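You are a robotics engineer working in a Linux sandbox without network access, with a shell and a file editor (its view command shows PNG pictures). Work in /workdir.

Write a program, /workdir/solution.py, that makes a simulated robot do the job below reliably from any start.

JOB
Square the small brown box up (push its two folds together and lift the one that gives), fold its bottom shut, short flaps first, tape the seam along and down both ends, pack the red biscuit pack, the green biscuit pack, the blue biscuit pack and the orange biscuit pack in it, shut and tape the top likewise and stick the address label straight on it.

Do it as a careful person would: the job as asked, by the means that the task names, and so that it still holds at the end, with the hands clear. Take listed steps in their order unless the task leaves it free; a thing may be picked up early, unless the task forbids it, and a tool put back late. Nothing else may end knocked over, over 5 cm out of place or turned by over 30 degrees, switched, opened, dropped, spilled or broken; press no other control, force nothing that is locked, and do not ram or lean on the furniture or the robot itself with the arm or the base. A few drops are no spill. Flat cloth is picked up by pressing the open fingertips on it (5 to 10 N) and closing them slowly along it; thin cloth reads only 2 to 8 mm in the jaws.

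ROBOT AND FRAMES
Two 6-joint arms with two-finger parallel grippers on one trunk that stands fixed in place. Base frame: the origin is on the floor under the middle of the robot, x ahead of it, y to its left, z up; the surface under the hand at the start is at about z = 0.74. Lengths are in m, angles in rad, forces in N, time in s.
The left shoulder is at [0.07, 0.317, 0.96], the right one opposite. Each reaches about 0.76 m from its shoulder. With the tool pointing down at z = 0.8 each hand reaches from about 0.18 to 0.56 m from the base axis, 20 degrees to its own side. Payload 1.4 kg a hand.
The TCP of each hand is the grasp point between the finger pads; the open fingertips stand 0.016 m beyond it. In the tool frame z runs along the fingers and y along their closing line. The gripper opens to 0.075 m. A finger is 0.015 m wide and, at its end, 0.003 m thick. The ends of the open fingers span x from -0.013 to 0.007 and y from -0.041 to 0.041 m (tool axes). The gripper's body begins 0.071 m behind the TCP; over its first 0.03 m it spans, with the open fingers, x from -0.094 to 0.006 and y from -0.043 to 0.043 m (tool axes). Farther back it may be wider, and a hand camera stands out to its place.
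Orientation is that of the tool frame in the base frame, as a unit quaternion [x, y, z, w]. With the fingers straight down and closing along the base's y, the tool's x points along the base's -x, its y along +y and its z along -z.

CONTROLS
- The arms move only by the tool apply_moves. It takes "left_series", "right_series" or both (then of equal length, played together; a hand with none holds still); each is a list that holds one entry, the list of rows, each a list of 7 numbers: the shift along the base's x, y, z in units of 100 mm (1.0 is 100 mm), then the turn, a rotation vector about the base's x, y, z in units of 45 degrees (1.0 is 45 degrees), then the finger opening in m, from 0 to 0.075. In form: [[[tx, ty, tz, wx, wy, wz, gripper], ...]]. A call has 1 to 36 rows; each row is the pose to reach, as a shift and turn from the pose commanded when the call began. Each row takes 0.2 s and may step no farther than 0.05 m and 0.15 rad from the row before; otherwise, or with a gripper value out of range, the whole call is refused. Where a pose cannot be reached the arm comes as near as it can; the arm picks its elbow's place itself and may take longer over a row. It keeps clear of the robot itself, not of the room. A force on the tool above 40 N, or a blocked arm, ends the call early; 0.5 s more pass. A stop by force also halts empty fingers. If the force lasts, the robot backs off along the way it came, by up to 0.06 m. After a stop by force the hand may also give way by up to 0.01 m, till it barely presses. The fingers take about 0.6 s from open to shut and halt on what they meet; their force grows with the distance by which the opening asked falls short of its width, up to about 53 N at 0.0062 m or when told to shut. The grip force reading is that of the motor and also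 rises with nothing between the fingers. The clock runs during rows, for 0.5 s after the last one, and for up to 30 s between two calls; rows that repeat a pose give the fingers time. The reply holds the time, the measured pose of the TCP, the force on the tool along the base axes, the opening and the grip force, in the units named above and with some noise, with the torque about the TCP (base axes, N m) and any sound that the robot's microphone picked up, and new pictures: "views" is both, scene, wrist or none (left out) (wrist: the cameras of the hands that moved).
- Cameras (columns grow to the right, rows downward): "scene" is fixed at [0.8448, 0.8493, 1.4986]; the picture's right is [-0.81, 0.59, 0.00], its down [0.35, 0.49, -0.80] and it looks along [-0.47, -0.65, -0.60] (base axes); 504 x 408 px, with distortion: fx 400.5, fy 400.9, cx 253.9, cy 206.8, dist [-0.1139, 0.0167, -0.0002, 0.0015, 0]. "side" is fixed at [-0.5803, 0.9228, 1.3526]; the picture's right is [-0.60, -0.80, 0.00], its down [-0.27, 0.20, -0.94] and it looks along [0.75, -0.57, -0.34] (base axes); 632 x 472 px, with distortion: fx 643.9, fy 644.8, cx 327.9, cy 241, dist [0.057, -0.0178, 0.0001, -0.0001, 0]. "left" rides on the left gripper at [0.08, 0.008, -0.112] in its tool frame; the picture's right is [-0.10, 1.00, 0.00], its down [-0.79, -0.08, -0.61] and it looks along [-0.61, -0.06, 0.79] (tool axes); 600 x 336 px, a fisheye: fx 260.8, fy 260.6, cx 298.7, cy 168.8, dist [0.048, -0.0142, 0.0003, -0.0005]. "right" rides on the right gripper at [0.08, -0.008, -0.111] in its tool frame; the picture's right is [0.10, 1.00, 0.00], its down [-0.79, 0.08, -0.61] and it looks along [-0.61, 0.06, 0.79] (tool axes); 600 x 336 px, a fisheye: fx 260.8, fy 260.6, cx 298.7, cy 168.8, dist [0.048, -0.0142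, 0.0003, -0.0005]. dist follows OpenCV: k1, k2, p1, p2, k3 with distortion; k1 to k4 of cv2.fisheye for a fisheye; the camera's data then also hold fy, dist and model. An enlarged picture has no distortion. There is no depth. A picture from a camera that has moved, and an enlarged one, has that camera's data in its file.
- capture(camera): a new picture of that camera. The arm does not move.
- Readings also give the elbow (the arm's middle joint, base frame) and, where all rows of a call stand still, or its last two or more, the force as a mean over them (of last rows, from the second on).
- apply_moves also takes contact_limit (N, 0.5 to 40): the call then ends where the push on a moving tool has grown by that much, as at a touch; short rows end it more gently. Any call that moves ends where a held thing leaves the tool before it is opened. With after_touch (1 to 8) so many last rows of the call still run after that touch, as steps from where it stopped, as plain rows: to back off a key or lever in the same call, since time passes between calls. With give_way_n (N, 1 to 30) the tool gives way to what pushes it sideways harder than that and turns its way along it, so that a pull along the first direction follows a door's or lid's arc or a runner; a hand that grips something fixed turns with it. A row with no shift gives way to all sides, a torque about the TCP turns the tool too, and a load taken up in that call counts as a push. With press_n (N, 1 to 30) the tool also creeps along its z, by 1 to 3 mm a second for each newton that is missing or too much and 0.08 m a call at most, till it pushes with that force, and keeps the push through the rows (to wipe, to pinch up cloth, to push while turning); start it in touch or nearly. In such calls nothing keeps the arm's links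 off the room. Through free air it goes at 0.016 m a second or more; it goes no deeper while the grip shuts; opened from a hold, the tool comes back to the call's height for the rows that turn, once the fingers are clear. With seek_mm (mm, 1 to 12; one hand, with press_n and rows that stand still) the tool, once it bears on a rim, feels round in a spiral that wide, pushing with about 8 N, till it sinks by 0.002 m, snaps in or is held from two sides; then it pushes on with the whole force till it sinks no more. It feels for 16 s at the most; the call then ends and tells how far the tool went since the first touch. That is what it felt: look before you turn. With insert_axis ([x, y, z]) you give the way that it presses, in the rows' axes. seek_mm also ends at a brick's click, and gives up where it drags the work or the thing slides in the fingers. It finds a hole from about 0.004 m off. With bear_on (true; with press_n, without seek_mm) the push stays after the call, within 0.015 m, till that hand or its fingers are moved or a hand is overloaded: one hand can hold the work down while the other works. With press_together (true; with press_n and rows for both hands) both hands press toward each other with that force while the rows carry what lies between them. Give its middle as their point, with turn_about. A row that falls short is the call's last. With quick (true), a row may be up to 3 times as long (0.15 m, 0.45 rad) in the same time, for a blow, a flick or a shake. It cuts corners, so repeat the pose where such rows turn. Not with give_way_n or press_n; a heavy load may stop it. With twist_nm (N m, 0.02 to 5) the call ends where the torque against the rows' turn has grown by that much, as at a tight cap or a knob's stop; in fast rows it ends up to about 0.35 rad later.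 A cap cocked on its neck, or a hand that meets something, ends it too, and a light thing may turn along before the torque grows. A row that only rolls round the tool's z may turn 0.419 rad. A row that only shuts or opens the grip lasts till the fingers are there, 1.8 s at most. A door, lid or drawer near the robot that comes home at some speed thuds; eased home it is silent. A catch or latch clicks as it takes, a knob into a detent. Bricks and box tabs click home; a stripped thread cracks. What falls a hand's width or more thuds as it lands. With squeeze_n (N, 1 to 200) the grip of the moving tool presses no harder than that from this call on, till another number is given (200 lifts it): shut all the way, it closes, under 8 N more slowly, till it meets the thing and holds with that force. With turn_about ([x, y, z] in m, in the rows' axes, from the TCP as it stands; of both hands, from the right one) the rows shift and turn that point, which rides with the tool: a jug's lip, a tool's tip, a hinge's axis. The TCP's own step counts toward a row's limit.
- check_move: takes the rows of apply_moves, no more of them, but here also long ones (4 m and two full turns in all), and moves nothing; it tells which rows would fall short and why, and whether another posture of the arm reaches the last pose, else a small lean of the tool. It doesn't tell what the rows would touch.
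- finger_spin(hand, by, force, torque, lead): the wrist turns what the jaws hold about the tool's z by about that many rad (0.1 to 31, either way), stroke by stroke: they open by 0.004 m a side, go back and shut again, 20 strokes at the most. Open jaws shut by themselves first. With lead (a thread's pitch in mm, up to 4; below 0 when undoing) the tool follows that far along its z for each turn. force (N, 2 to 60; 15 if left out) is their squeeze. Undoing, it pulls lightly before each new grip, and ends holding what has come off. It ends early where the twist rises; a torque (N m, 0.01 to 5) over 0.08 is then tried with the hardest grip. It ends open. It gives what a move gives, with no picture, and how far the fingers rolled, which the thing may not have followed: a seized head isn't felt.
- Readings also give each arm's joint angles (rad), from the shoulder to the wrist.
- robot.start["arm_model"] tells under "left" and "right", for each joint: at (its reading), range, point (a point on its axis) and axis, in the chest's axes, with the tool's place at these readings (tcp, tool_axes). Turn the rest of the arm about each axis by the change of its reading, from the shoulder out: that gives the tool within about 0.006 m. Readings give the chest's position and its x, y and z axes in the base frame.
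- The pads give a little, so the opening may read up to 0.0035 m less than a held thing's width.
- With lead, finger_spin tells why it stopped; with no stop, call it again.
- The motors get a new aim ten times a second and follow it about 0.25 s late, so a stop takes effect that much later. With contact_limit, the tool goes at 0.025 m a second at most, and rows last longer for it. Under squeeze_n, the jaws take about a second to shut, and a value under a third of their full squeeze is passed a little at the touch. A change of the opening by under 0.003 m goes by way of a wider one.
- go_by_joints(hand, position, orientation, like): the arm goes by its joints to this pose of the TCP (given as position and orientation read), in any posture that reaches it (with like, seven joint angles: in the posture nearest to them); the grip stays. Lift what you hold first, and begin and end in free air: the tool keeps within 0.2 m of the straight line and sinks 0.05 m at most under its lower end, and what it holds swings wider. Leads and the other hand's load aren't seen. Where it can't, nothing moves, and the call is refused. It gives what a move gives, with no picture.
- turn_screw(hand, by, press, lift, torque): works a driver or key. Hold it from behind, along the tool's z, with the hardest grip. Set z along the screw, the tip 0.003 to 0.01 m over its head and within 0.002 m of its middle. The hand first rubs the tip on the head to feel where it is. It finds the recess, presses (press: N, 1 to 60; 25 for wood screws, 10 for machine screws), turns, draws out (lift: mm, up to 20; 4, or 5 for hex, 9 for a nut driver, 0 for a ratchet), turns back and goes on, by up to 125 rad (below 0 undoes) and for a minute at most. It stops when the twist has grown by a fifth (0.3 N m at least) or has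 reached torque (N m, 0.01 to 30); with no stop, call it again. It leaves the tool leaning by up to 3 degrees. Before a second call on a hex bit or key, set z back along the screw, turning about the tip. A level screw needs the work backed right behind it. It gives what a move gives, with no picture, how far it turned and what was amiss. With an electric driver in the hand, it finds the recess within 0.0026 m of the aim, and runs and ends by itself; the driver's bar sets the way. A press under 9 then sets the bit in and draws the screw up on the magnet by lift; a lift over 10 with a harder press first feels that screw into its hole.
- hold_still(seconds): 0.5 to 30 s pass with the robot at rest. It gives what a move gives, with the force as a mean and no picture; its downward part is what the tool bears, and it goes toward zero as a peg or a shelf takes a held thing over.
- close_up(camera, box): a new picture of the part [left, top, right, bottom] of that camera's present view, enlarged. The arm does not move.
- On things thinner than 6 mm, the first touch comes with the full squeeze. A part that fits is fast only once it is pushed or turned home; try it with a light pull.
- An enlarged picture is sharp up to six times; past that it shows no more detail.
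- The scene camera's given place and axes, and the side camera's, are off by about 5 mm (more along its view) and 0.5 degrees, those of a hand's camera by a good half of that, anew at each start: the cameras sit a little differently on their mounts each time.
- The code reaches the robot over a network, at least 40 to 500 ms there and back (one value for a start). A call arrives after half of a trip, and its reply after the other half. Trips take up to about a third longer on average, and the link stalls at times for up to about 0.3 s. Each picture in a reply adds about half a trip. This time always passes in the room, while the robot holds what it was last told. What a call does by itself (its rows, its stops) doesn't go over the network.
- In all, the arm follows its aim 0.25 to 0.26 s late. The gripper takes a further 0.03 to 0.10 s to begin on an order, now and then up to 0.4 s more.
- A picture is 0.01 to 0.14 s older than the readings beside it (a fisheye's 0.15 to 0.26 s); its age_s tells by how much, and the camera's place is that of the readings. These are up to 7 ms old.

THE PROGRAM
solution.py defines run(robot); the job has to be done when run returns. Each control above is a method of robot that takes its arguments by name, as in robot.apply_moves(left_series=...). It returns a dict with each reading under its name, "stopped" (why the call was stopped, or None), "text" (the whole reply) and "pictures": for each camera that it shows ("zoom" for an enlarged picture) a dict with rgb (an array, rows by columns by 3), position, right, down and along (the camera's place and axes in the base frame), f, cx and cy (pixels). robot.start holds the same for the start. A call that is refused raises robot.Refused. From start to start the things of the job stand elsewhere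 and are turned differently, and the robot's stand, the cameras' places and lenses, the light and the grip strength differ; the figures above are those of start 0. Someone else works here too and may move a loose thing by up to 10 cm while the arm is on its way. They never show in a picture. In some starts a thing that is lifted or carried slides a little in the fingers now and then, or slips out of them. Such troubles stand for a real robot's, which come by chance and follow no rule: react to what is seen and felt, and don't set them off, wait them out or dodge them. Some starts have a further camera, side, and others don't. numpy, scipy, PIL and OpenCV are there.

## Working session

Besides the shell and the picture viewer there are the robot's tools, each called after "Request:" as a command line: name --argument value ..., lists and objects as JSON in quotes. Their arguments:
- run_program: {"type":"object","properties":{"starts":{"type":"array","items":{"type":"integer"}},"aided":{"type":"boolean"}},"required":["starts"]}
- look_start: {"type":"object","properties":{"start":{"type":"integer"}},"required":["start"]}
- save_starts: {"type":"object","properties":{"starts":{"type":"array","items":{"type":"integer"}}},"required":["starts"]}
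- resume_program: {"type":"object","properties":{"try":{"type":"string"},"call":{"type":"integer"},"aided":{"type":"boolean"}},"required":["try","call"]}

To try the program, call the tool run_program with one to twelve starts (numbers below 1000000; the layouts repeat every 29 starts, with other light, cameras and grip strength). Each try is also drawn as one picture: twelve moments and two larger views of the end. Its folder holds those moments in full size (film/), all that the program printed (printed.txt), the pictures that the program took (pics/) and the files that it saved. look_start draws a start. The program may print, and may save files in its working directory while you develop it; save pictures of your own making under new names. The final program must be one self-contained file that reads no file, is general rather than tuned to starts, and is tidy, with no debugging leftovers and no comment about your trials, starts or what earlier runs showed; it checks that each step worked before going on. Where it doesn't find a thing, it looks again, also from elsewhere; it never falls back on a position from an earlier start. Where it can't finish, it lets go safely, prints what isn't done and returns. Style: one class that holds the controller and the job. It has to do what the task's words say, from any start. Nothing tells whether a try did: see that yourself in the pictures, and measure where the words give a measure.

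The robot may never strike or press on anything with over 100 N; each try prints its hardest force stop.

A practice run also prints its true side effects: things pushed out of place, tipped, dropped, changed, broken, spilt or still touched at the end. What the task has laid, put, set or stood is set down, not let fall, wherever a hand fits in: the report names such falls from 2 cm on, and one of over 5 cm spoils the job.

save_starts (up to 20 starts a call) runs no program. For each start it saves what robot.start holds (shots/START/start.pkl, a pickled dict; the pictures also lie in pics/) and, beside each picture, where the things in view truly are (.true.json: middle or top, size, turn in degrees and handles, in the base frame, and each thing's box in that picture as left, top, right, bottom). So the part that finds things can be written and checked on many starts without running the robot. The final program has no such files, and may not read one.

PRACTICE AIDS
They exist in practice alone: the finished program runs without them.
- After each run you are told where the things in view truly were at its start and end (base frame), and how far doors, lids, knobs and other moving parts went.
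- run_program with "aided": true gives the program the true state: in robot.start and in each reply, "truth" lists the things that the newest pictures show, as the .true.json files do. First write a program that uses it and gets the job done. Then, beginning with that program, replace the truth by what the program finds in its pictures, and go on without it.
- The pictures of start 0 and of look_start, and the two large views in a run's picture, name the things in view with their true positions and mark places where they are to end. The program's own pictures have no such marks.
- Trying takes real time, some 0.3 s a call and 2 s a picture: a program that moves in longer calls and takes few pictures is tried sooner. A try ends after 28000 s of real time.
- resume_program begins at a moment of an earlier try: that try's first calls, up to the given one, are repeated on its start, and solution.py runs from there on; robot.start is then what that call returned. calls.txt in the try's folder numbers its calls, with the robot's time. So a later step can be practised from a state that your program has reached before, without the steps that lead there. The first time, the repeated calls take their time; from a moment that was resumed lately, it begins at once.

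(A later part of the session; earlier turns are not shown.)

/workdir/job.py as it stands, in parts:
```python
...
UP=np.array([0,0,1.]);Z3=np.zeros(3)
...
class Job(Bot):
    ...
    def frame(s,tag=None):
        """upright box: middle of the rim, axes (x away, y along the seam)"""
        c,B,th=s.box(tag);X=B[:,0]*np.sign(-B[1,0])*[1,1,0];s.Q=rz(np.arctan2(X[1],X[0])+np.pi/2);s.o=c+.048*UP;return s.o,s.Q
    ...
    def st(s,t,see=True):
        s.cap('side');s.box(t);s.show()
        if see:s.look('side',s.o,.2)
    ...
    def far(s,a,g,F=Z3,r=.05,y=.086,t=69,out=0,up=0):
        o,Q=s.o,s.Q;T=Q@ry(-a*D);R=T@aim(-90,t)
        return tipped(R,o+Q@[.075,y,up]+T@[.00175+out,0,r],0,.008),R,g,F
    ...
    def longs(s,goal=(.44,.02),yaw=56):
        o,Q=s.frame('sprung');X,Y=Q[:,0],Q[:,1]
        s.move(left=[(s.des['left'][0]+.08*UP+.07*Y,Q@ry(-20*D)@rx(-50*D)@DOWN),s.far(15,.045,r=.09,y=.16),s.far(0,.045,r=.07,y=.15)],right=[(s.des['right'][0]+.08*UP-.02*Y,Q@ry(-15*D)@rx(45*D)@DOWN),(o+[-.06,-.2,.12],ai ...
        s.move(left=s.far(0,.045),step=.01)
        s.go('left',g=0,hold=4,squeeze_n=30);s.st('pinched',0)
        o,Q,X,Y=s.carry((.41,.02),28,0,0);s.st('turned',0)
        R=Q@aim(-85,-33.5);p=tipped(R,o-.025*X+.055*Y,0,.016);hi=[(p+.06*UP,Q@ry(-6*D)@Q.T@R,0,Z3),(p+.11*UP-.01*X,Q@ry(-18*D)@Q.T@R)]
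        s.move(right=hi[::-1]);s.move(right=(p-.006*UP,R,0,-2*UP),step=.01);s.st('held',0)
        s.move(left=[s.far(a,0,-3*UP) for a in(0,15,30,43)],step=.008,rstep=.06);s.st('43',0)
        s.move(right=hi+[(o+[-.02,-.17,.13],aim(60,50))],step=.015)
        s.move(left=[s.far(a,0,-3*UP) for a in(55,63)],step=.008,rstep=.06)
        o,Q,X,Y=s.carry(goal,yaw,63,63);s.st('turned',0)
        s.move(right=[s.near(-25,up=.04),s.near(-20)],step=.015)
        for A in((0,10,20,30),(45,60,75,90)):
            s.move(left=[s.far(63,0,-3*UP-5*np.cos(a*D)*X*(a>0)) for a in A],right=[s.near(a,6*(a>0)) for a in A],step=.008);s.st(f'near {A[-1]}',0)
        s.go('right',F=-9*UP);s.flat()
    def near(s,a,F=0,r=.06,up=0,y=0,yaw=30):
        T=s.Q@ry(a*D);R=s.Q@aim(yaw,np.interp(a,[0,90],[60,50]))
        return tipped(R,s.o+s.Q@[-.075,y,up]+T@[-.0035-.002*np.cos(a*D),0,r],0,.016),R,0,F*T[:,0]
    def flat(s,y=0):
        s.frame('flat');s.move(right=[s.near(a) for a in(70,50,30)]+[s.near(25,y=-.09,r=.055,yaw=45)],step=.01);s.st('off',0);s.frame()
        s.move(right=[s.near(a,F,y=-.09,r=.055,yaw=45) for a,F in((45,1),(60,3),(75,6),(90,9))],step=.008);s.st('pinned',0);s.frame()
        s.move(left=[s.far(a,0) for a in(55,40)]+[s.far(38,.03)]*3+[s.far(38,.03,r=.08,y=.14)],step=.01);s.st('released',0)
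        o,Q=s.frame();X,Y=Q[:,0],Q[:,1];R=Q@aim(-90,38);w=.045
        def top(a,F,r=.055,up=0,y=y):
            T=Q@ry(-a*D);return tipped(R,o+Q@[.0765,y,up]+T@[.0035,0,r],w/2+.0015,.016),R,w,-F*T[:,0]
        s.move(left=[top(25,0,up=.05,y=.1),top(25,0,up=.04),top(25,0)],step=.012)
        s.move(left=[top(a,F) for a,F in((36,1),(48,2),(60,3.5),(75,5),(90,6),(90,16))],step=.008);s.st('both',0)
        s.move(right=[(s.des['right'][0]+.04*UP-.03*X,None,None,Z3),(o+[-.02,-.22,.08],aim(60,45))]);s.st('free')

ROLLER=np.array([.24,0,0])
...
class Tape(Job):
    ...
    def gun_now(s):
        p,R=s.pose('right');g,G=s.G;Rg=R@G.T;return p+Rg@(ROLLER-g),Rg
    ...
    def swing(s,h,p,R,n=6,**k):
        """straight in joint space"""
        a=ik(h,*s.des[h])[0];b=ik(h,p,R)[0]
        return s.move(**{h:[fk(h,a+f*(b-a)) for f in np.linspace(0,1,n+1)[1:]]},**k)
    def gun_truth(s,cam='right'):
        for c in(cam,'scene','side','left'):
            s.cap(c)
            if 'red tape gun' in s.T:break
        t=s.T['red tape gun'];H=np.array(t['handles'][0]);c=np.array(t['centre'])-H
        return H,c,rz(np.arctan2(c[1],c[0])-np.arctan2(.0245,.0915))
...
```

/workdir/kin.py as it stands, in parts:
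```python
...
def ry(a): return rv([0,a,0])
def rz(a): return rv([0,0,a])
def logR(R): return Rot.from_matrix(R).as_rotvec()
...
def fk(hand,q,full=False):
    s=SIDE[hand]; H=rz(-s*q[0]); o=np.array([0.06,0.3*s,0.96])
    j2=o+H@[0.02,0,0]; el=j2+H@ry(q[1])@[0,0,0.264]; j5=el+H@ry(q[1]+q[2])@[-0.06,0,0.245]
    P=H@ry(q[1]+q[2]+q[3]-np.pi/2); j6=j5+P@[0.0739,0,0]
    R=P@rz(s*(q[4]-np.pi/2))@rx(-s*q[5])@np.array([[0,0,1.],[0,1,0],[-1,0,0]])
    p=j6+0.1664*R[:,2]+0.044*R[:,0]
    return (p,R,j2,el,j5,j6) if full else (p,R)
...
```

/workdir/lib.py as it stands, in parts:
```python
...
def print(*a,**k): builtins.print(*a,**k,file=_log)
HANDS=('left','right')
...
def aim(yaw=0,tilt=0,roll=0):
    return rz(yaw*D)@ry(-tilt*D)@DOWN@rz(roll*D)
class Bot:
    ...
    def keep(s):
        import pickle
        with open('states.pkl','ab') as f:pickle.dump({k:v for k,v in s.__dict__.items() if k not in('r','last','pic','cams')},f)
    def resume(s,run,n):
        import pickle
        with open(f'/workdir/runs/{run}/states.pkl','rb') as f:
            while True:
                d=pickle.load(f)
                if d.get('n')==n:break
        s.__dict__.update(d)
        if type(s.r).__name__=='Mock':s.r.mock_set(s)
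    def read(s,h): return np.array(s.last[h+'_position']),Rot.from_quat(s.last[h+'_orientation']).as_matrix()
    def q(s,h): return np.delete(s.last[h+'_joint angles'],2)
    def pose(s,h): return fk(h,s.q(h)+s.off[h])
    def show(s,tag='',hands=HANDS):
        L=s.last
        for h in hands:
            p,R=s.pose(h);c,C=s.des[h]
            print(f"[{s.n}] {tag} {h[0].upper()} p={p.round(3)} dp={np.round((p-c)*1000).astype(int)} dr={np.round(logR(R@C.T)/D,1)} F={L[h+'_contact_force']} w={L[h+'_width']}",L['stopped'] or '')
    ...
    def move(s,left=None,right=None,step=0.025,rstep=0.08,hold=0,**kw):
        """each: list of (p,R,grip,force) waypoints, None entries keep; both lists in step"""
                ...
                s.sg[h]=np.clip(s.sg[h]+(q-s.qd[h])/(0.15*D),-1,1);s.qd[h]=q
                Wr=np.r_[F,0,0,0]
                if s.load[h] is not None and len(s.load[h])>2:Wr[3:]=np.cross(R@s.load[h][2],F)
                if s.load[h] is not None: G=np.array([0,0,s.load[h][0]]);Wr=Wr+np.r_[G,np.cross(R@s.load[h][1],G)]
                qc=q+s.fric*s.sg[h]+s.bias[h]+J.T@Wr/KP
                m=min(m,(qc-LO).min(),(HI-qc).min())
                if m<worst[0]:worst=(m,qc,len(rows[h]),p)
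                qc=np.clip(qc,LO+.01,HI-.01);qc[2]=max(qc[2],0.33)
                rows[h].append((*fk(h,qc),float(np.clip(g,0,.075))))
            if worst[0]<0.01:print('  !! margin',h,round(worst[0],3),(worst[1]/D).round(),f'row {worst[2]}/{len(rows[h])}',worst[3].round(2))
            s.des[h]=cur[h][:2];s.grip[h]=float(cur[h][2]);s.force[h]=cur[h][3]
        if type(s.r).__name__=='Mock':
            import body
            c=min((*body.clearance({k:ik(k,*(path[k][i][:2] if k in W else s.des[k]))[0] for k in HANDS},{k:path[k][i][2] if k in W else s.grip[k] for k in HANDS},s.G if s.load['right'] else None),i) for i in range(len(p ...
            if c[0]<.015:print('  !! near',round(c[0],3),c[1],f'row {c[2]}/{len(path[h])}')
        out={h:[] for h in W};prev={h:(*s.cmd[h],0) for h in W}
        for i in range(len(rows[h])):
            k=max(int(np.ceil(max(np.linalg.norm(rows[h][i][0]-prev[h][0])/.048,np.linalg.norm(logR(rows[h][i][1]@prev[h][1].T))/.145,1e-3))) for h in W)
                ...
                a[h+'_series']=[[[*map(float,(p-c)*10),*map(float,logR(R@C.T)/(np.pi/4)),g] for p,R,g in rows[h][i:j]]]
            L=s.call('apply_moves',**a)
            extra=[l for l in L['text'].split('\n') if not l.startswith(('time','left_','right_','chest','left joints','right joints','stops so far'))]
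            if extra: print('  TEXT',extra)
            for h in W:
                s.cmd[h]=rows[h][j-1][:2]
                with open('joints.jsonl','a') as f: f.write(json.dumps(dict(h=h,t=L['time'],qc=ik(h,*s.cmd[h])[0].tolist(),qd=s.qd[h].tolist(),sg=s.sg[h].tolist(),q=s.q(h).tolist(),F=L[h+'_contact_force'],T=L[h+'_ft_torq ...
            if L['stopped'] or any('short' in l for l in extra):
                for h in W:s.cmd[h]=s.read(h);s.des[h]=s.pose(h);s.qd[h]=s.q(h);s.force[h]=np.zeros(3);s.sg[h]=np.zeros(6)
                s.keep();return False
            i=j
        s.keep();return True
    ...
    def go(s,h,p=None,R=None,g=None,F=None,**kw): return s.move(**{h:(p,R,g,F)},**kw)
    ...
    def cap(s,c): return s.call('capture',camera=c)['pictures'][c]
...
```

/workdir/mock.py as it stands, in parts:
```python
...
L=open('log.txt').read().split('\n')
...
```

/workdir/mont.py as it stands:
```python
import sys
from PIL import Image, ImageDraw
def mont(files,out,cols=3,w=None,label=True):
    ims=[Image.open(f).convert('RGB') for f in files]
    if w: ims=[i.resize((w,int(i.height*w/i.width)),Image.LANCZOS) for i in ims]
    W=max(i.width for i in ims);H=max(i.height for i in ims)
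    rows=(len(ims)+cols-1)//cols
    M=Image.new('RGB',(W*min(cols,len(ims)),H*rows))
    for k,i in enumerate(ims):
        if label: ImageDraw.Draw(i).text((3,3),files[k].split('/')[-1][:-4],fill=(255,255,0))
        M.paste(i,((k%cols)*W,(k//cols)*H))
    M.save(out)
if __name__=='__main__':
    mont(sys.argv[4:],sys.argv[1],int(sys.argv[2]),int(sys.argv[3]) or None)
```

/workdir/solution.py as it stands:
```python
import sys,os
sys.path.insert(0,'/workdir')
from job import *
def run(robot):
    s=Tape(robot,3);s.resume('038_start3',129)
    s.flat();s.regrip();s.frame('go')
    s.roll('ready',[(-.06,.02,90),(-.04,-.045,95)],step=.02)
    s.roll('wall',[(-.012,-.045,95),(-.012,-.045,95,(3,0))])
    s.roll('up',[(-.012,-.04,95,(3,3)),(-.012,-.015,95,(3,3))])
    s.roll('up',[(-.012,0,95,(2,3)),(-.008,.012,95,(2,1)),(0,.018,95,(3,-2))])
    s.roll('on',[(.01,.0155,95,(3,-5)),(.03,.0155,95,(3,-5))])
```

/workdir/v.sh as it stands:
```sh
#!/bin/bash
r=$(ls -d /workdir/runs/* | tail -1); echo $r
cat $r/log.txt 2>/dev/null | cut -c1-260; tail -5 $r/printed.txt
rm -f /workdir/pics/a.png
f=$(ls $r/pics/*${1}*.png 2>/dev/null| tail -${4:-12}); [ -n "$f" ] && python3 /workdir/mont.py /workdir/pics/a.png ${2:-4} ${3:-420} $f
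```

Request:
resume_program --try "038_start3" --call 129 --aided true

```text
start 3: the program crashed; ended at 200 s after 27 calls; force stops 0; side effects: order carton back bottom is still touched; order carton front bottom is still touched; picture: runs/040_start3/film.png
truly, at the start (base frame, m): small brown box middle [0.419, 0.136, 0.742], turned -91.0 degrees; red biscuit pack middle [0.389, 0.399, 0.767], turned 106.0 degrees; small brown box inside top [0.376, 0.136, 0.818], turned -91.0 degrees; green biscuit pack middle [0.478, 0.433, 0.767], turned 109.0 degrees; blue biscuit pack middle [0.338, 0.533, 0.767], turned 112.0 degrees; orange biscuit pack middle [0.427, 0.567, 0.767], turned 115.0 degrees; address label middle [0.5, -0.435, 0.823], turned -90.0 degrees; small brown box back bottom flap middle [0.331, -0.014, 0.751], turned to 0.0 degrees (shut 90.0, open 0.0); small brown box front bottom flap middle [0.332, 0.136, 0.742], turned to 0.1 degrees (shut 90.0, open 0.0); small brown box left bottom flap middle [0.336, 0.171, 0.748], turned to 0.0 degrees (shut 90.0, open 0.0); small brown box back wall middle [0.417, -0.014, 0.751], turned to 178.0 degrees (shut 90.0, open 0.0); small brown box left wall middle [0.419, 0.171, 0.748], turned to 2.0 degrees (shut 90.0, open 0.0); small brown box back top flap middle [0.504, -0.015, 0.751], turned to 0.0 degrees (shut 90.0, open 0.0); small brown box front top flap middle [0.505, 0.135, 0.742], turned to 0.1 degrees (shut 90.0, open 0.0); small brown box left top flap middle [0.501, 0.17, 0.748], turned to 0.0 degrees (shut 90.0, open 0.0); pack board middle [0.408, 0.483, 0.744], turned 21.0 degrees
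truly, at the end (base frame, m): small brown box middle [0.39, -0.024, 0.863], turned -21.0 degrees; red biscuit pack middle [0.389, 0.399, 0.767], turned 106.0 degrees; small brown box inside top [0.418, 0.047, 0.905], turned -21.0 degrees; green biscuit pack middle [0.478, 0.433, 0.767], turned 109.0 degrees; blue biscuit pack middle [0.338, 0.533, 0.767], turned 112.0 degrees; orange biscuit pack middle [0.427, 0.567, 0.767], turned 115.0 degrees; address label middle [0.5, -0.435, 0.823], turned -90.0 degrees; small brown box back bottom flap middle [0.438, 0.082, 0.92], turned to 77.1 degrees (shut 90.0, open 0.0); small brown box front bottom flap middle [0.4, 0.002, 0.937], turned to 48.5 degrees (shut 90.0, open 0.0); small brown box left bottom flap middle [0.351, 0.071, 0.908], turned to 88.7 degrees (shut 90.0, open 0.0); small brown box right bottom flap middle [0.49, 0.021, 0.908], turned to 89.4 degrees (shut 90.0, open 0.0); small brown box back wall middle [0.452, 0.116, 0.864], turned to 92.6 degrees (shut 90.0, open 0.0); small brown box left wall middle [0.316, 0.087, 0.863], turned to 87.4 degrees (shut 90.0, open 0.0); small brown box right wall middle [0.525, 0.006, 0.863], turned to 87.4 degrees (shut 90.0, open 0.0); small brown box back top flap middle [0.453, 0.121, 0.777], turned to -7.1 degrees (shut 90.0, open 0.0); small brown box front top flap middle [0.392, -0.019, 0.777], turned to 9.0 degrees (shut 90.0, open 0.0)
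truly, parts that move: small brown box back bottom flap turns from 90 (shut) to 0 (open) degrees: 0 at the start, -1 to 77.1 on the way, 77.1 at the end; small brown box front bottom flap turns from 90 (shut) to 0 (open) degrees: 0.1 at the start, -0.1 to 78.9 on the way, 48.5 at the end; small brown box left bottom flap turns from 90 (shut) to 0 (open) degrees: 0 at the start, 0 to 103.1 on the way, 88.7 at the end; small brown box back wall turns from 90 (shut) to 0 (open) degrees: 178 at the start, 87.6 to 178 on the way, 92.6 at the end; small brown box left wall turns from 90 (shut) to 0 (open) degrees: 2 at the start, 2 to 92.4 on the way, 87.4 at the end; small brown box back top flap turns from 90 (shut) to 0 (open) degrees: 0 at the start, -7.1 to 2.5 on the way, -7.1 at the end; small brown box front top flap turns from 90 (shut) to 0 (open) degrees: 0.1 at the start, -5.8 to 9 on the way, 9 at the end; small brown box left top flap turns from 90 (shut) to 0 (open) degrees: 0 at the start, 0 to 1.3 on the way, 1.2 at the end
Traceback (most recent call last):
  File "solution.py", line 6, in run
    s.flat();s.regrip();s.frame('go')
             ~~~~~~~~^^
  File "/workdir/job.py", line 199, in regrip
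    s.grip['right']=.075;s.swing('right',[.33,-.26,.91],aim(0,15));H,c,Rg=s.gun_truth();s.home=(H,Rg)
                                                                          ~~~~~~~~~~~^^
  File "/workdir/job.py", line 191, in gun_truth
    t=s.T['red tape gun'];H=np.array(t['handles'][0]);c=np.array(t['centre'])-H
      ~~~^^^^^^^^^^^^^^^^
KeyError: 'red tape gun'
```

```bash
cd /workdir && ./v.sh "[se]" 4 400 8
```

```text
/workdir/runs/040_start3
[130] flat: c=[0.452 0.041 0.863] X=[ 0.9  -0.44 -0.  ] Z=[0. 0. 1.] th=90.1 Bb=64 Fb=55 Ft=-6 Lb=88 Lt=1 Rb=88
  !! margin right -0.317 [ 17.  68.  13. 105.  37. -94.] row 18/19 [ 0.51 -0.06  0.97]
[133] off: c=[0.454 0.039 0.864] X=[ 0.91 -0.42 -0.  ] Z=[ 0. -0.  1.] th=90.3 Bb=63 Fb=71 Lb=88 Lt=1 Rb=89 Rt=0
[133]  L p=[0.382 0.109 0.935] dp=[ 3 13 -3] dr=[-0.5  0.4  5. ] F=[0.8, 2.6, 1.7] w=0.003 
[133]  R p=[ 0.56  -0.04   0.974] dp=[47 22  2] dr=[  9.  -18.8  -0.1] F=[-6.9, -1.0, 2.2] w=0.0 
  !! margin right -0.297 [ 20.  70.  13.  95.  42. -87.] row 3/8 [ 0.53 -0.04  0.95]
[137] pinned: c=[0.451 0.034 0.864] X=[ 0.9  -0.44  0.  ] Z=[-0.  0.  1.] th=89.9 Bb=62 Fb=70 Lb=88 Lt=1 Rb=88 Rt=0
[137]  L p=[0.382 0.105 0.935] dp=[ 3  9 -2] dr=[-1.3  0.4  3.9] F=[0.4, 2.1, 2.0] w=0.003 
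[137]  R p=[ 0.56  -0.042  0.917] dp=[31 -9 -9] dr=[  3.9 -12.7  -0.9] F=[3.3, -3.3, 11.0] w=0.0 
[141] released: c=[0.427 0.058 0.864] X=[ 0.92 -0.38  0.  ] Z=[-0.  0.  1.] th=87.6 Bb=36 Fb=40 Ft=1 Lb=88 Rb=88 Rt=0
[141]  L p=[0.331 0.123 0.979] dp=[1 1 0] dr=[-0.9 -0.3  0.2] F=[3.4, -2.5, 0.6] w=0.0298 
[141]  R p=[ 0.548 -0.042  0.865] dp=[ 19  -9 -61] dr=[-2.9 -7.7 -0.9] F=[-3.7, -1.1, 0.3] w=0.0 
[146] both: c=[0.421 0.047 0.863] X=[ 0.93 -0.36  0.  ] Z=[-0. -0.  1.] th=87.4 Bb=77 Bt=-7 Fb=49 Lb=89 Rb=89 Rt=0
[146]  L p=[0.422 0.07  0.929] dp=[ 6 11  1] dr=[ 2.  -1.6  1.5] F=[-1.1, 4.4, 21.9] w=0.0441 
[146]  R p=[ 0.548 -0.042  0.863] dp=[ 19  -9 -63] dr=[-3.3 -7.7 -0.8] F=[-4.8, -0.9, -1.2] w=0.0 
  !! margin right -0.267 [ 19.  65.  13. 102.  45. -90.] row 2/14 [ 0.52 -0.06  0.97]
[149] free: c=[0.421 0.046 0.863] X=[ 0.93 -0.36 -0.  ] Z=[-0. -0.  1.] th=87.4 Bb=77 Bt=-7 Fb=48 Ft=9 Lb=89 Rb=89
[149]  L p=[0.422 0.07  0.929] dp=[ 6 10  1] dr=[ 1.8 -1.6  1.5] F=[-0.3, 4.6, 21.4] w=0.0441 
[149]  R p=[ 0.404 -0.16   0.993] dp=[-2  2  1] dr=[ 0.3 -0.3  0.8] F=[4.7, 1.0, 2.0] w=0.0 
                                                                          ~~~~~~~~~~~^^
  File "/workdir/job.py", line 191, in gun_truth
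    t=s.T['red tape gun'];H=np.array(t['handles'][0]);c=np.array(t['centre'])-H
      ~~~^^^^^^^^^^^^^^^^
KeyError: 'red tape gun'
```

View /workdir/pics/a.png

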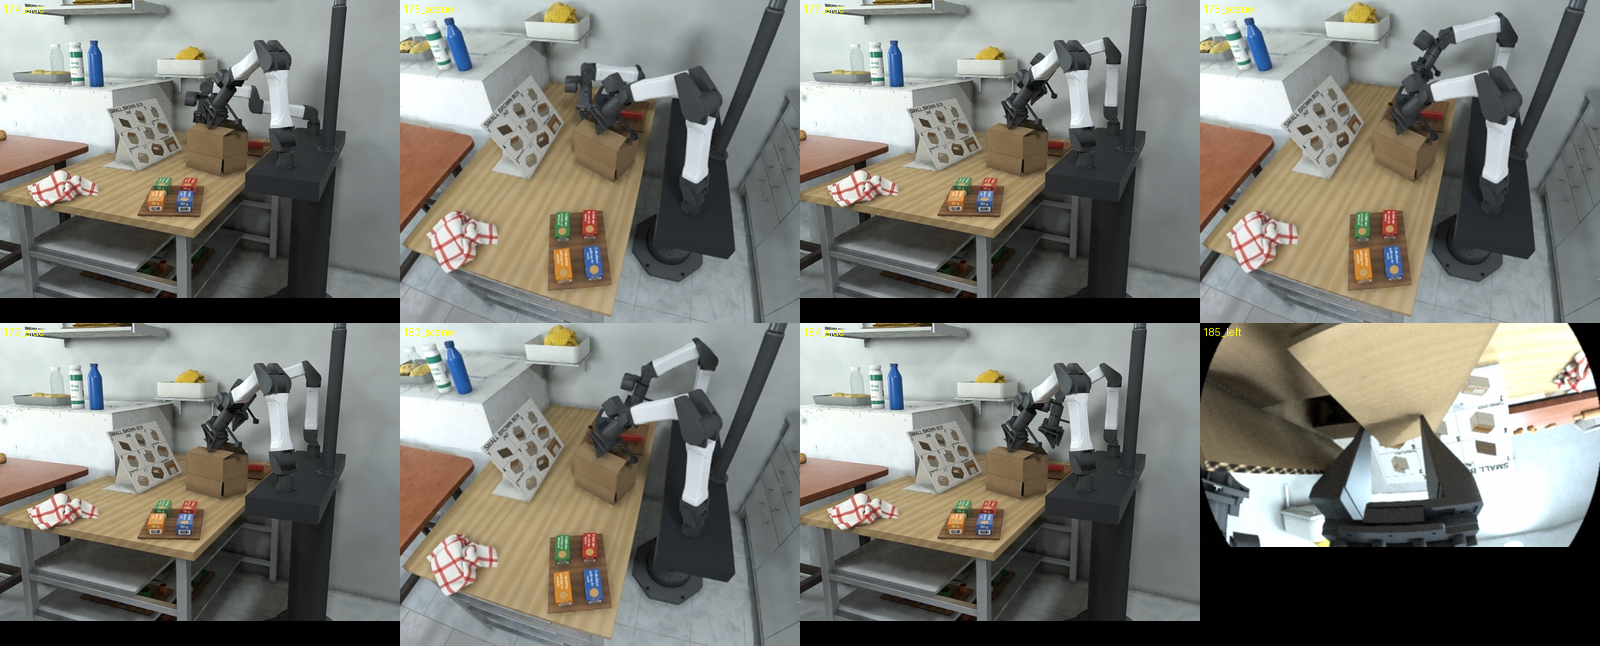

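```bash
cd /workdir && python3 - <<'E'
s=open('lib.py').read()
s=s.replace("        s.__dict__.update(d)\n","        d.pop('fake',None);s.__dict__.update(d)\n")
open('lib.py','w').write(s)
s=open('job.py').read()
a=s.index("    def flat(s,y=0):");b=s.index("        def top(a,F")
s=s[:a]+'''    def flat(s,y=.04):
        o,Q=s.frame();X,Y=Q[:,0],Q[:,1];R=Q@aim(-90,55);w=.045
'''+s[b:]
s=s.replace("s.go('right',F=-9*UP);s.flat()","s.go('right',F=-9*UP)\n        s.move(left=[s.far(a,0) for a in(55,40)]+[s.far(38,.03)]*3+[s.far(38,.03,r=.08,y=.14)],step=.01);s.st('released',0);s.flat()")
s=s.replace("(90,6),(90,16))","(90,6),(90,20))")
s=s.replace("s.swing('right',[.33,-.26,.91],aim(0,15));H,c,Rg=s.gun_truth()","s.swing('right',[.33,-.26,.91],aim(0,15));H,c,Rg=s.gun_truth(first=True)")
s=s.replace("""    def gun_truth(s,cam='right'):
""","""    def gun_truth(s,cam='right',first=False):
        if first:return np.array([0.362,-0.298,0.777]),None,rz(0)
""")
open('job.py','w').write(s)
E
sed -i 's/038_start3.,129/038_start3'"'"',132/' solution.py; python3 mock.py 3
```

```text
  !! near 0.01 Lhand-Rhand row 9/15 | before: [137] both: c=[0.452 0.04  0.864] X=[ 0.
mock ok, time 58
```

Request:
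resume_program --try "038_start3" --call 132 --aided true

```text
start 3: the program crashed; ended at 228 s after 29 calls; force stops 0; side effects: order carton back bottom is still touched; order carton front bottom is still touched; picture: runs/041_start3/film.png
truly, at the start (base frame, m): small brown box middle [0.419, 0.136, 0.742], turned -91.0 degrees; red biscuit pack middle [0.389, 0.399, 0.767], turned 106.0 degrees; small brown box inside top [0.376, 0.136, 0.818], turned -91.0 degrees; green biscuit pack middle [0.478, 0.433, 0.767], turned 109.0 degrees; blue biscuit pack middle [0.338, 0.533, 0.767], turned 112.0 degrees; orange biscuit pack middle [0.427, 0.567, 0.767], turned 115.0 degrees; address label middle [0.5, -0.435, 0.823], turned -90.0 degrees; small brown box back bottom flap middle [0.331, -0.014, 0.751], turned to 0.0 degrees (shut 90.0, open 0.0); small brown box front bottom flap middle [0.332, 0.136, 0.742], turned to 0.1 degrees (shut 90.0, open 0.0); small brown box left bottom flap middle [0.336, 0.171, 0.748], turned to 0.0 degrees (shut 90.0, open 0.0); small brown box back wall middle [0.417, -0.014, 0.751], turned to 178.0 degrees (shut 90.0, open 0.0); small brown box left wall middle [0.419, 0.171, 0.748], turned to 2.0 degrees (shut 90.0, open 0.0); small brown box back top flap middle [0.504, -0.015, 0.751], turned to 0.0 degrees (shut 90.0, open 0.0); small brown box front top flap middle [0.505, 0.135, 0.742], turned to 0.1 degrees (shut 90.0, open 0.0); small brown box left top flap middle [0.501, 0.17, 0.748], turned to 0.0 degrees (shut 90.0, open 0.0); pack board middle [0.408, 0.483, 0.744], turned 21.0 degrees
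truly, at the end (base frame, m): small brown box middle [0.416, -0.033, 0.864], turned -27.0 degrees; red biscuit pack middle [0.389, 0.399, 0.767], turned 106.0 degrees; small brown box inside top [0.452, 0.035, 0.906], turned -27.0 degrees; green biscuit pack middle [0.478, 0.433, 0.767], turned 109.0 degrees; blue biscuit pack middle [0.338, 0.533, 0.767], turned 112.0 degrees; orange biscuit pack middle [0.427, 0.567, 0.767], turned 115.0 degrees; address label middle [0.5, -0.435, 0.823], turned -90.0 degrees; small brown box left bottom flap middle [0.385, 0.07, 0.909], turned to 89.1 degrees (shut 90.0, open 0.0); small brown box front bottom flap middle [0.433, -0.001, 0.923], turned to 73.4 degrees (shut 90.0, open 0.0); small brown box back bottom flap middle [0.467, 0.072, 0.922], turned to 75.2 degrees (shut 90.0, open 0.0); small brown box left wall middle [0.351, 0.087, 0.864], turned to 91.2 degrees (shut 90.0, open 0.0); small brown box right bottom flap middle [0.515, 0.001, 0.909], turned to 89.0 degrees (shut 90.0, open 0.0); small brown box back wall middle [0.484, 0.105, 0.864], turned to 88.8 degrees (shut 90.0, open 0.0); small brown box right wall middle [0.55, -0.016, 0.864], turned to 91.2 degrees (shut 90.0, open 0.0); small brown box left top flap middle [0.352, 0.087, 0.782], turned to 1.1 degrees (shut 90.0, open 0.0); small brown box front top flap middle [0.417, -0.032, 0.778], turned to 2.7 degrees (shut 90.0, open 0.0)
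truly, parts that move: small brown box back bottom flap turns from 90 (shut) to 0 (open) degrees: 0 at the start, 0 to 88.3 on the way, 75.2 at the end; small brown box front bottom flap turns from 90 (shut) to 0 (open) degrees: 0.1 at the start, 0.1 to 90.3 on the way, 73.4 at the end; small brown box left bottom flap turns from 90 (shut) to 0 (open) degrees: 0 at the start, 0 to 90 on the way, 89.1 at the end; small brown box back wall turns from 90 (shut) to 0 (open) degrees: 178 at the start, 88.7 to 178 on the way, 88.8 at the end; small brown box left wall turns from 90 (shut) to 0 (open) degrees: 2 at the start, 2 to 91.3 on the way, 91.2 at the end; small brown box back top flap turns from 90 (shut) to 0 (open) degrees: 0 at the start, -0.1 to 8.8 on the way, -0.1 at the end; small brown box front top flap turns from 90 (shut) to 0 (open) degrees: 0.1 at the start, -5.8 to 3 on the way, 2.7 at the end; small brown box left top flap turns from 90 (shut) to 0 (open) degrees: 0 at the start, 0 to 1.2 on the way, 1.1 at the end
Traceback (most recent call last):
  File "solution.py", line 6, in run
    s.flat();s.regrip();s.frame('go')
             ~~~~~~~~^^
  File "/workdir/job.py", line 207, in regrip
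    s.swing('right',*s.held([.5,-.25,.9],gunR(80,-50)),n=8);s.fix_grip()
                                                            ~~~~~~~~~~^^
  File "/workdir/job.py", line 210, in fix_grip
    H,c,_=s.gun_truth();p,R=s.pose('right');g,G=s.G;Rg=R@G.T
          ~~~~~~~~~~~^^
  File "/workdir/job.py", line 190, in gun_truth
    t=s.T['red tape gun'];H=np.array(t['handles'][0]);c=np.array(t['centre'])-H
      ~~~^^^^^^^^^^^^^^^^
KeyError: 'red tape gun'
```

```bash
cd /workdir && ./v.sh "" 4 400 8; ls runs/041_start3/pics
```

```text
/workdir/runs/041_start3
  TEXT ['stopped in row 15 (left hand): the arm was blocked (hand on something outside); the commanded pose is now the measured one']
[137] both: c=[0.45  0.035 0.864] X=[ 0.89 -0.46 -0.  ] Z=[ 0. -0.  1.] th=91.3 Bb=85 Fb=89 Ft=3 Lb=90 Lt=1 Rb=90
[137]  L p=[0.41  0.057 0.932] dp=[0 0 0] dr=[0. 0. 0.] F=[-0.1, 0.2, 2.9] w=0.045 stopped in row 15 (left hand): the arm was blocked (hand on something outside); the commanded pose is now the measured one
[137]  R p=[0.445 0.002 0.934] dp=[14  6  8] dr=[ 1.3 -2.8  0.1] F=[0.7, -0.6, 0.7] w=0.0 stopped in row 15 (left hand): the arm was blocked (hand on something outside); the commanded pose is now the measured one
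[140] free: c=[0.45  0.036 0.864] X=[ 0.89 -0.46 -0.  ] Z=[ 0. -0.  1.] th=91.3 Bb=78 Fb=77 Ft=3 Lb=89 Lt=1 Rb=89
[140]  L p=[0.417 0.051 0.942] dp=[ 7 -5 10] dr=[-1.9 -2.5  0.1] F=[-1.3, 1.2, 2.8] w=0.045 
[140]  R p=[ 0.452 -0.164  1.042] dp=[22 19 50] dr=[ 3.9 -9.3  1.6] F=[7.8, 1.1, 3.2] w=0.0 
[145] grip R p=[ 0.419 -0.274  0.82 ] dp=[22 24 49] dr=[-4.5 -8.5  5.4] F=[-0.5, 1.9, 4.1] w=0.0 
parked [ 0.362 -0.298  0.777] 0.21254634949432893
  !! margin right -1.079 [   3.    7.  137.   20.   95. -176.] row 17/18 [ 0.4  -0.3   0.83]
  TEXT ['right hand out of reach, approached as far as the arm can: row 6 (row 6: joint 6 at its end (1 is at the shoulder); short by 0.003 m and 0.105 rad)']
  !! margin right -1.079 [   3.   12.  139.   16.   95. -176.] row 17/22 [ 0.4  -0.3   0.82]
  !! margin right -1.079 [   3.   21.  142.    4.   95. -176.] row 0/5 [ 0.4  -0.3   0.77]
[153] grip R p=[ 0.416 -0.336  0.792] dp=[ 14 -39  21] dr=[ 14.4  -9.3 -55.9] F=[0.1, -0.7, 10.6] w=0.0 
  !! margin right -1.079 [   3.   15.  138.    6.   94. -176.] row 0/7 [ 0.4  -0.3   0.79]
grip [ 0.0205 -0.0037  0.1159] [  3.8 -14.4 -47.2] len 0.0958
  !! margin right -1.019 [   2.    0.  129.   31.   89. -170.] row 0/45 [ 0.4  -0.3   0.88]
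          ~~~~~~~~~~~^^
  File "/workdir/job.py", line 190, in gun_truth
    t=s.T['red tape gun'];H=np.array(t['handles'][0]);c=np.array(t['centre'])-H
      ~~~^^^^^^^^^^^^^^^^
KeyError: 'red tape gun'
162_scene.json
162_scene.png
163_scene.json
163_scene.png
167_side.json
167_side.png
168_scene.json
168_scene.png
170_side.json
170_side.png
171_scene.json
171_scene.png
172_side.json
172_side.png
173_zoom.json
173_zoom.png
182_right.json
182_right.png
188_right.json
188_right.png
192_right.json
192_right.png
193_scene.json
193_scene.png
194_side.json
194_side.png
195_left.json
195_left.png
```

View /workdir/pics/a.png

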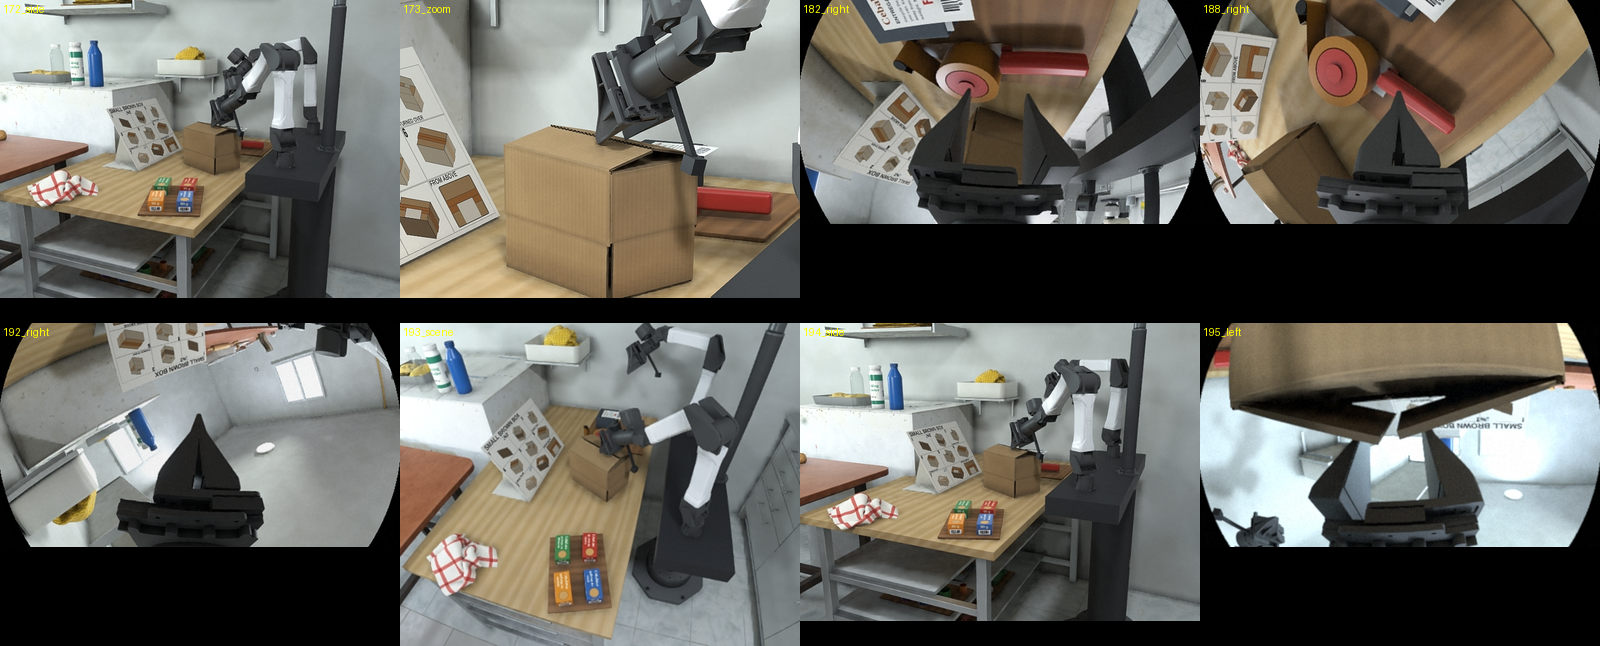

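```bash
cd /workdir && python3 - <<'E'
import json
from kin import *
np.set_printoptions(precision=3,suppress=True)
import glob
out=[]
for f in sorted(glob.glob('runs/*/joints.jsonl')):
    for l in open(f):
        d=json.loads(l)
        if 'qc' not in d: continue
        p,R=fk(d['h'],d['q']);c,C=fk(d['h'],d['qc'])
        out.append((np.linalg.norm(p-c),np.linalg.norm(logR(R@C.T)),f[5:8],d['h'],d['t'],d.get('odd'),(np.array(d['qc'])-d['q'])/D))
out.sort(key=lambda x:-x[0])
for o in out[:14]:print(round(o[0],3),round(o[1],2),*o[2:])
E
grep -h "TEXT" runs/*/log.txt | cut -c1-170 | sed 's/[0-9.]\+/#/g' | sort | uniq -c | sort -rn | head -20
```

```text
0.222 0.5 006 left 6.3 True [ 57.686  13.048   6.363 -37.585  16.765  31.29 ]
0.215 0.47 006 left 5.5 True [ 55.394  12.876   5.962 -36.669  16.765  30.832]
0.177 0.6 041 left 182.3 True [ 0.213  6.863  6.081 21.606 -2.051  0.28 ]
0.172 0.85 033 right 109.5 True [ 14.96   29.274 -13.121   3.431  45.316   0.429]
0.17 0.83 033 right 110.3 True [  8.695  27.174 -10.199   3.546  43.217   0.143]
0.137 0.47 012 right 43.9 True [  6.45   -2.807  -2.694  -8.936 -22.318   6.667]
0.133 0.48 015 right 51.5 False [  7.197  -1.797  -1.842  -4.756 -25.369   7.057]
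0.133 0.48 015 right 31.0 False [  6.77   -1.866  -1.94   -6.192 -25.009   6.797]
0.132 0.5 015 right 173.6 False [  6.767  -1.146  -1.205  -8.088 -26.086   7.185]
0.131 0.48 015 right 92.2 False [  6.651  -1.796  -2.121  -6.346 -24.704   6.215]
0.127 0.46 015 right 71.6 False [  6.687  -1.793  -1.977  -4.793 -24.432   6.474]
0.125 0.44 020 right 27.5 False [  6.524  -1.894  -2.082  -5.273 -22.857   6.549]
0.125 0.45 015 right 112.8 False [  6.713  -1.752  -1.911  -4.548 -24.083   6.265]
0.123 0.44 012 right 41.4 False [  5.935   0.172  -2.468  -9.498 -21.745   6.208]
     20   TEXT ['stops so far: #']
      3   TEXT ['stopped in row # (left hand): the force on the tool passed its limit at # N (the readings are from after the stop); the commanded pose is now the measured one']
      2   TEXT ['right hand out of reach, approached as far as the arm can: row # (row #: the arm would meet the other arm; short by # m and # rad)']
      2   TEXT ["left hand out of reach, approached as far as the arm can: row # (row #: the arm would meet the robot's body; short by # m and # rad)"]
      1   TEXT ['stops so far: #', 'stopped in row # (right hand): the arm was blocked; the commanded pose is now the measured one']
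      1   TEXT ['stopped in row # (left hand): the arm was blocked (hand on something outside); the commanded pose is now the measured one']
      1   TEXT ['right hand out of reach, approached as far as the arm can: row # (row #: joint # at its end (# is at the shoulder); short by # m and # rad)']
      1   TEXT ['left hand out of reach, approached as far as the arm can: row # (row #: the arm would meet the other arm; short by # m and # rad)', 'right hand out of rea
      1   TEXT ['heard: rip']
```

```bash
cd /workdir && python3 - <<'E'
s=open('lib.py').read()
s=s.replace("""                for h in W:s.cmd[h]=s.read(h);s.des[h]=s.pose(h);s.qd[h]=s.q(h);s.force[h]=np.zeros(3);s.sg[h]=np.zeros(6)
                s.keep();return False""","""                for h in (HANDS if L['stopped'] else W):s.cmd[h]=s.read(h);s.des[h]=s.pose(h);s.qd[h]=s.q(h);s.force[h]=np.zeros(3);s.sg[h]=np.zeros(6)
                s.keep()
                if 'contact_limit' not in kw:s.show('STOP');s.cap('scene');s.cap('side');raise SystemExit
                return False""")
s=s.replace("""                rows[h].append((*fk(h,qc),float(np.clip(g,0,.075))))""","""                rows[h].append((*fk(h,qc),float(np.clip(g,0,.075))))
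                if np.linalg.norm(rows[h][-1][0]-p)>.14 and len(rows[h])==len(path[h]):print('  !! far',h,np.linalg.norm(rows[h][-1][0]-p).round(3))""")
open('lib.py','w').write(s)
s=open('job.py').read()
s=s.replace("""        def top(a,F,r=.055,up=0,y=y):
            T=Q@ry(-a*D);return""","""        def top(a,F,r=.055,up=0,y=y,R=R):
            T=Q@ry(-a*D);return""")
s=s.replace("(90,6),(90,20))","(90,6),(90,11))")
s=s.replace("aim(60,45))]);s.st('free')","aim(60,45))]);s.move(left=[top(90,11,R=Q@aim(-90,28)),top(90,20,R=Q@aim(-90,28))]);s.st('free')")
s=s.replace("""        t=s.T['red tape gun'];H=np.array(t['handles'][0]);c=np.array(t['centre'])-H
        return H,c,""","""        if 'red tape gun' not in s.T:
            print('gun unseen');P,Rg=s.gun_now();return P-Rg@ROLLER,Rg@[.0915,.0245,0],Rg
        t=s.T['red tape gun'];H=np.array(t['handles'][0]);c=np.array(t['centre'])-H
        return H,c,""")
open('job.py','w').write(s)
E
python3 mock.py 3
```

```text
  !! near 0.01 Lhand-Rhand row 9/12 | before: [137] both: c=[0.452 0.04  0.864] X=[ 0.
mock ok, time 59
```

Request:
resume_program --try "038_start3" --call 132 --aided true

```text
start 3: the program ran to its end; ended at 245 s after 65 calls; force stops 0; side effects: tape gun is still touched; order carton back bottom is still touched; order carton front bottom is still touched; picture: runs/042_start3/film.png
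truly, at the start (base frame, m): small brown box middle [0.419, 0.136, 0.742], turned -91.0 degrees; red biscuit pack middle [0.389, 0.399, 0.767], turned 106.0 degrees; small brown box inside top [0.376, 0.136, 0.818], turned -91.0 degrees; green biscuit pack middle [0.478, 0.433, 0.767], turned 109.0 degrees; blue biscuit pack middle [0.338, 0.533, 0.767], turned 112.0 degrees; orange biscuit pack middle [0.427, 0.567, 0.767], turned 115.0 degrees; address label middle [0.5, -0.435, 0.823], turned -90.0 degrees; small brown box back bottom flap middle [0.331, -0.014, 0.751], turned to 0.0 degrees (shut 90.0, open 0.0); small brown box front bottom flap middle [0.332, 0.136, 0.742], turned to 0.1 degrees (shut 90.0, open 0.0); small brown box left bottom flap middle [0.336, 0.171, 0.748], turned to 0.0 degrees (shut 90.0, open 0.0); small brown box back wall middle [0.417, -0.014, 0.751], turned to 178.0 degrees (shut 90.0, open 0.0); small brown box left wall middle [0.419, 0.171, 0.748], turned to 2.0 degrees (shut 90.0, open 0.0); small brown box back top flap middle [0.504, -0.015, 0.751], turned to 0.0 degrees (shut 90.0, open 0.0); small brown box front top flap middle [0.505, 0.135, 0.742], turned to 0.1 degrees (shut 90.0, open 0.0); small brown box left top flap middle [0.501, 0.17, 0.748], turned to 0.0 degrees (shut 90.0, open 0.0); pack board middle [0.408, 0.483, 0.744], turned 21.0 degrees
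truly, at the end (base frame, m): small brown box middle [0.417, -0.033, 0.864], turned -27.0 degrees; red biscuit pack middle [0.389, 0.399, 0.767], turned 106.0 degrees; small brown box inside top [0.452, 0.035, 0.906], turned -27.0 degrees; green biscuit pack middle [0.478, 0.433, 0.767], turned 109.0 degrees; blue biscuit pack middle [0.338, 0.533, 0.767], turned 112.0 degrees; orange biscuit pack middle [0.427, 0.567, 0.767], turned 115.0 degrees; address label middle [0.5, -0.435, 0.823], turned -90.0 degrees; small brown box left bottom flap middle [0.385, 0.071, 0.908], turned to 90.0 degrees (shut 90.0, open 0.0); small brown box front bottom flap middle [0.434, 0.001, 0.912], turned to 90.3 degrees (shut 90.0, open 0.0); small brown box back bottom flap middle [0.466, 0.072, 0.912], turned to 90.3 degrees (shut 90.0, open 0.0); red tape gun middle [0.535, -0.008, 1.058], turned 175.0 degrees; small brown box left wall middle [0.351, 0.088, 0.864], turned to 91.4 degrees (shut 90.0, open 0.0); small brown box right bottom flap middle [0.515, 0.002, 0.908], turned to 90.0 degrees (shut 90.0, open 0.0); small brown box back wall middle [0.484, 0.105, 0.864], turned to 88.6 degrees (shut 90.0, open 0.0); small brown box right wall middle [0.55, -0.015, 0.864], turned to 91.4 degrees (shut 90.0, open 0.0); small brown box left top flap middle [0.352, 0.088, 0.781], turned to 1.1 degrees (shut 90.0, open 0.0)
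truly, parts that move: small brown box back bottom flap turns from 90 (shut) to 0 (open) degrees: 0 at the start, 0 to 90.3 on the way, 90.3 at the end; small brown box front bottom flap turns from 90 (shut) to 0 (open) degrees: 0.1 at the start, 0.1 to 90.3 on the way, 90.3 at the end; small brown box left bottom flap turns from 90 (shut) to 0 (open) degrees: 0 at the start, 0 to 90 on the way, 90 at the end; small brown box back wall turns from 90 (shut) to 0 (open) degrees: 178 at the start, 88.6 to 178 on the way, 88.6 at the end; small brown box left wall turns from 90 (shut) to 0 (open) degrees: 2 at the start, 2 to 91.4 on the way, 91.4 at the end; small brown box back top flap turns from 90 (shut) to 0 (open) degrees: 0 at the start, -0.9 to 8.8 on the way, 0.5 at the end; small brown box front top flap turns from 90 (shut) to 0 (open) degrees: 0.1 at the start, -5.8 to 3.7 on the way, 3.1 at the end; small brown box left top flap turns from 90 (shut) to 0 (open) degrees: 0 at the start, 0 to 1.2 on the way, 1.1 at the end
```

```bash
cd /workdir && ./v.sh "" 5 320 0 | grep -v "^\[1..\] \(ready\|wall\|up\|on\|go\):"; r=runs/042_start3/pics; python3 mont.py pics/a.png 3 520 $(ls $r/*zoom.png | tail -6) $(ls $r/*left.png | tail -3)
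```

```text
/workdir/runs/042_start3
[137] both: c=[0.449 0.035 0.864] X=[ 0.89 -0.46 -0.  ] Z=[ 0. -0.  1.] th=91.3 Bb=90 Fb=90 Ft=4 Lb=90 Lt=1 Rb=90
[137]  L p=[0.406 0.058 0.926] dp=[4 0 2] dr=[-0.7 -1.3  1.5] F=[1.0, 1.4, 12.5] w=0.045 
[137]  R p=[0.442 0.    0.93 ] dp=[12  5  4] dr=[ 0.4 -2.1 -0.1] F=[2.3, -0.5, 9.6] w=0.0 
[141] free: c=[0.45  0.035 0.864] X=[ 0.89 -0.46 -0.  ] Z=[ 0. -0.  1.] th=91.3 Bb=90 Fb=90 Ft=3 Lb=90 Lt=1 Rb=90
[141]  L p=[0.413 0.048 0.929] dp=[ 6 -7 -1] dr=[-0.9 -0.9  0.1] F=[-1.8, -0.6, 16.8] w=0.045 
[141]  R p=[ 0.427 -0.188  0.99 ] dp=[-3 -4 -2] dr=[-0.2  1.  -0.6] F=[6.5, 0.6, 2.8] w=0.0 
[146] grip R p=[ 0.393 -0.297  0.768] dp=[-4  1 -3] dr=[0.3 0.2 0.8] F=[1.8, 0.4, 5.6] w=0.0219 
parked [ 0.367 -0.421  0.777] 71.39625688831457
[155] grip R p=[ 0.378 -0.385  0.768] dp=[-2 -2 -3] dr=[-0.4  0.4 -0.7] F=[0.2, 1.6, 3.9] w=0.0219 
grip [ 0.0394  0.0105 -0.0075] [-0.1  0.5  4.4] len 0.0952
grip [ 0.045   0.0082 -0.001 ] [-0.  -0.1  5.8] len 0.0945
[164]  L p=[0.414 0.05  0.929] dp=[ 6 -6 -1] dr=[-1.  -0.7  0.4] F=[0.0, -1.9, 17.3] w=0.045 
[164]  R p=[ 0.606 -0.047  1.06 ] dp=[-4 -2  0] dr=[0.1 0.8 0. ] F=[-0.5, 1.0, -0.3] w=0.0219 
    roller t,z,x [-35. -45.  -4.] phi 96.0
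    truth  t,z,x [-33. -45.   2.] phi 96.0
[172]  L p=[0.414 0.05  0.929] dp=[ 7 -6 -1] dr=[-1.  -0.7  0.4] F=[0.3, 0.0, 17.4] w=0.045 
[172]  R p=[ 0.592 -0.037  1.057] dp=[ 7 -5 -3] dr=[-0.1 -0.9 -1.5] F=[13.3, 0.5, -3.3] w=0.0219 
    roller t,z,x [-24. -48.   1.] phi 94.0
    truth  t,z,x [-27. -51.  -3.] phi 94.0
  TEXT ['heard: rip']
[179]  L p=[0.413 0.05  0.929] dp=[ 6 -6 -1] dr=[-0.9 -0.6  0.4] F=[1.1, -0.7, 17.5] w=0.045 
[179]  R p=[ 0.586 -0.03   1.113] dp=[ 2  2 23] dr=[ 2.2 -2.1 -0.2] F=[1.8, -1.2, -7.1] w=0.0219 
    roller t,z,x [-16.   7.  13.] phi 94.0
    truth  t,z,x [16.  9. 14.] phi 99.0
  TEXT ['heard: snap, rip']
[186]  L p=[0.413 0.05  0.929] dp=[ 6 -6 -1] dr=[-0.9 -0.6  0.4] F=[0.9, -0.4, 17.5] w=0.045 
[186]  R p=[ 0.555 -0.014  1.109] dp=[-19  13 -15] dr=[1.3 7.9 2.4] F=[11.9, 3.4, 2.8] w=0.0219 
    roller t,z,x [48.  9. -7.] phi 103.0
    truth  t,z,x [46.  7. -9.] phi 103.0
  TEXT ['heard: rip']
[193]  L p=[0.413 0.05  0.929] dp=[ 6 -6 -1] dr=[-0.9 -0.6  0.4] F=[0.5, -0.6, 16.8] w=0.045 
[193]  R p=[ 0.529 -0.002  1.108] dp=[-18  11 -13] dr=[1.6 7.7 2.3] F=[9.4, 2.4, 4.5] w=0.0219 
    roller t,z,x [76.  8. -8.] phi 103.0
    truth  t,z,x [73.  7. -9.] phi 102.0
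```

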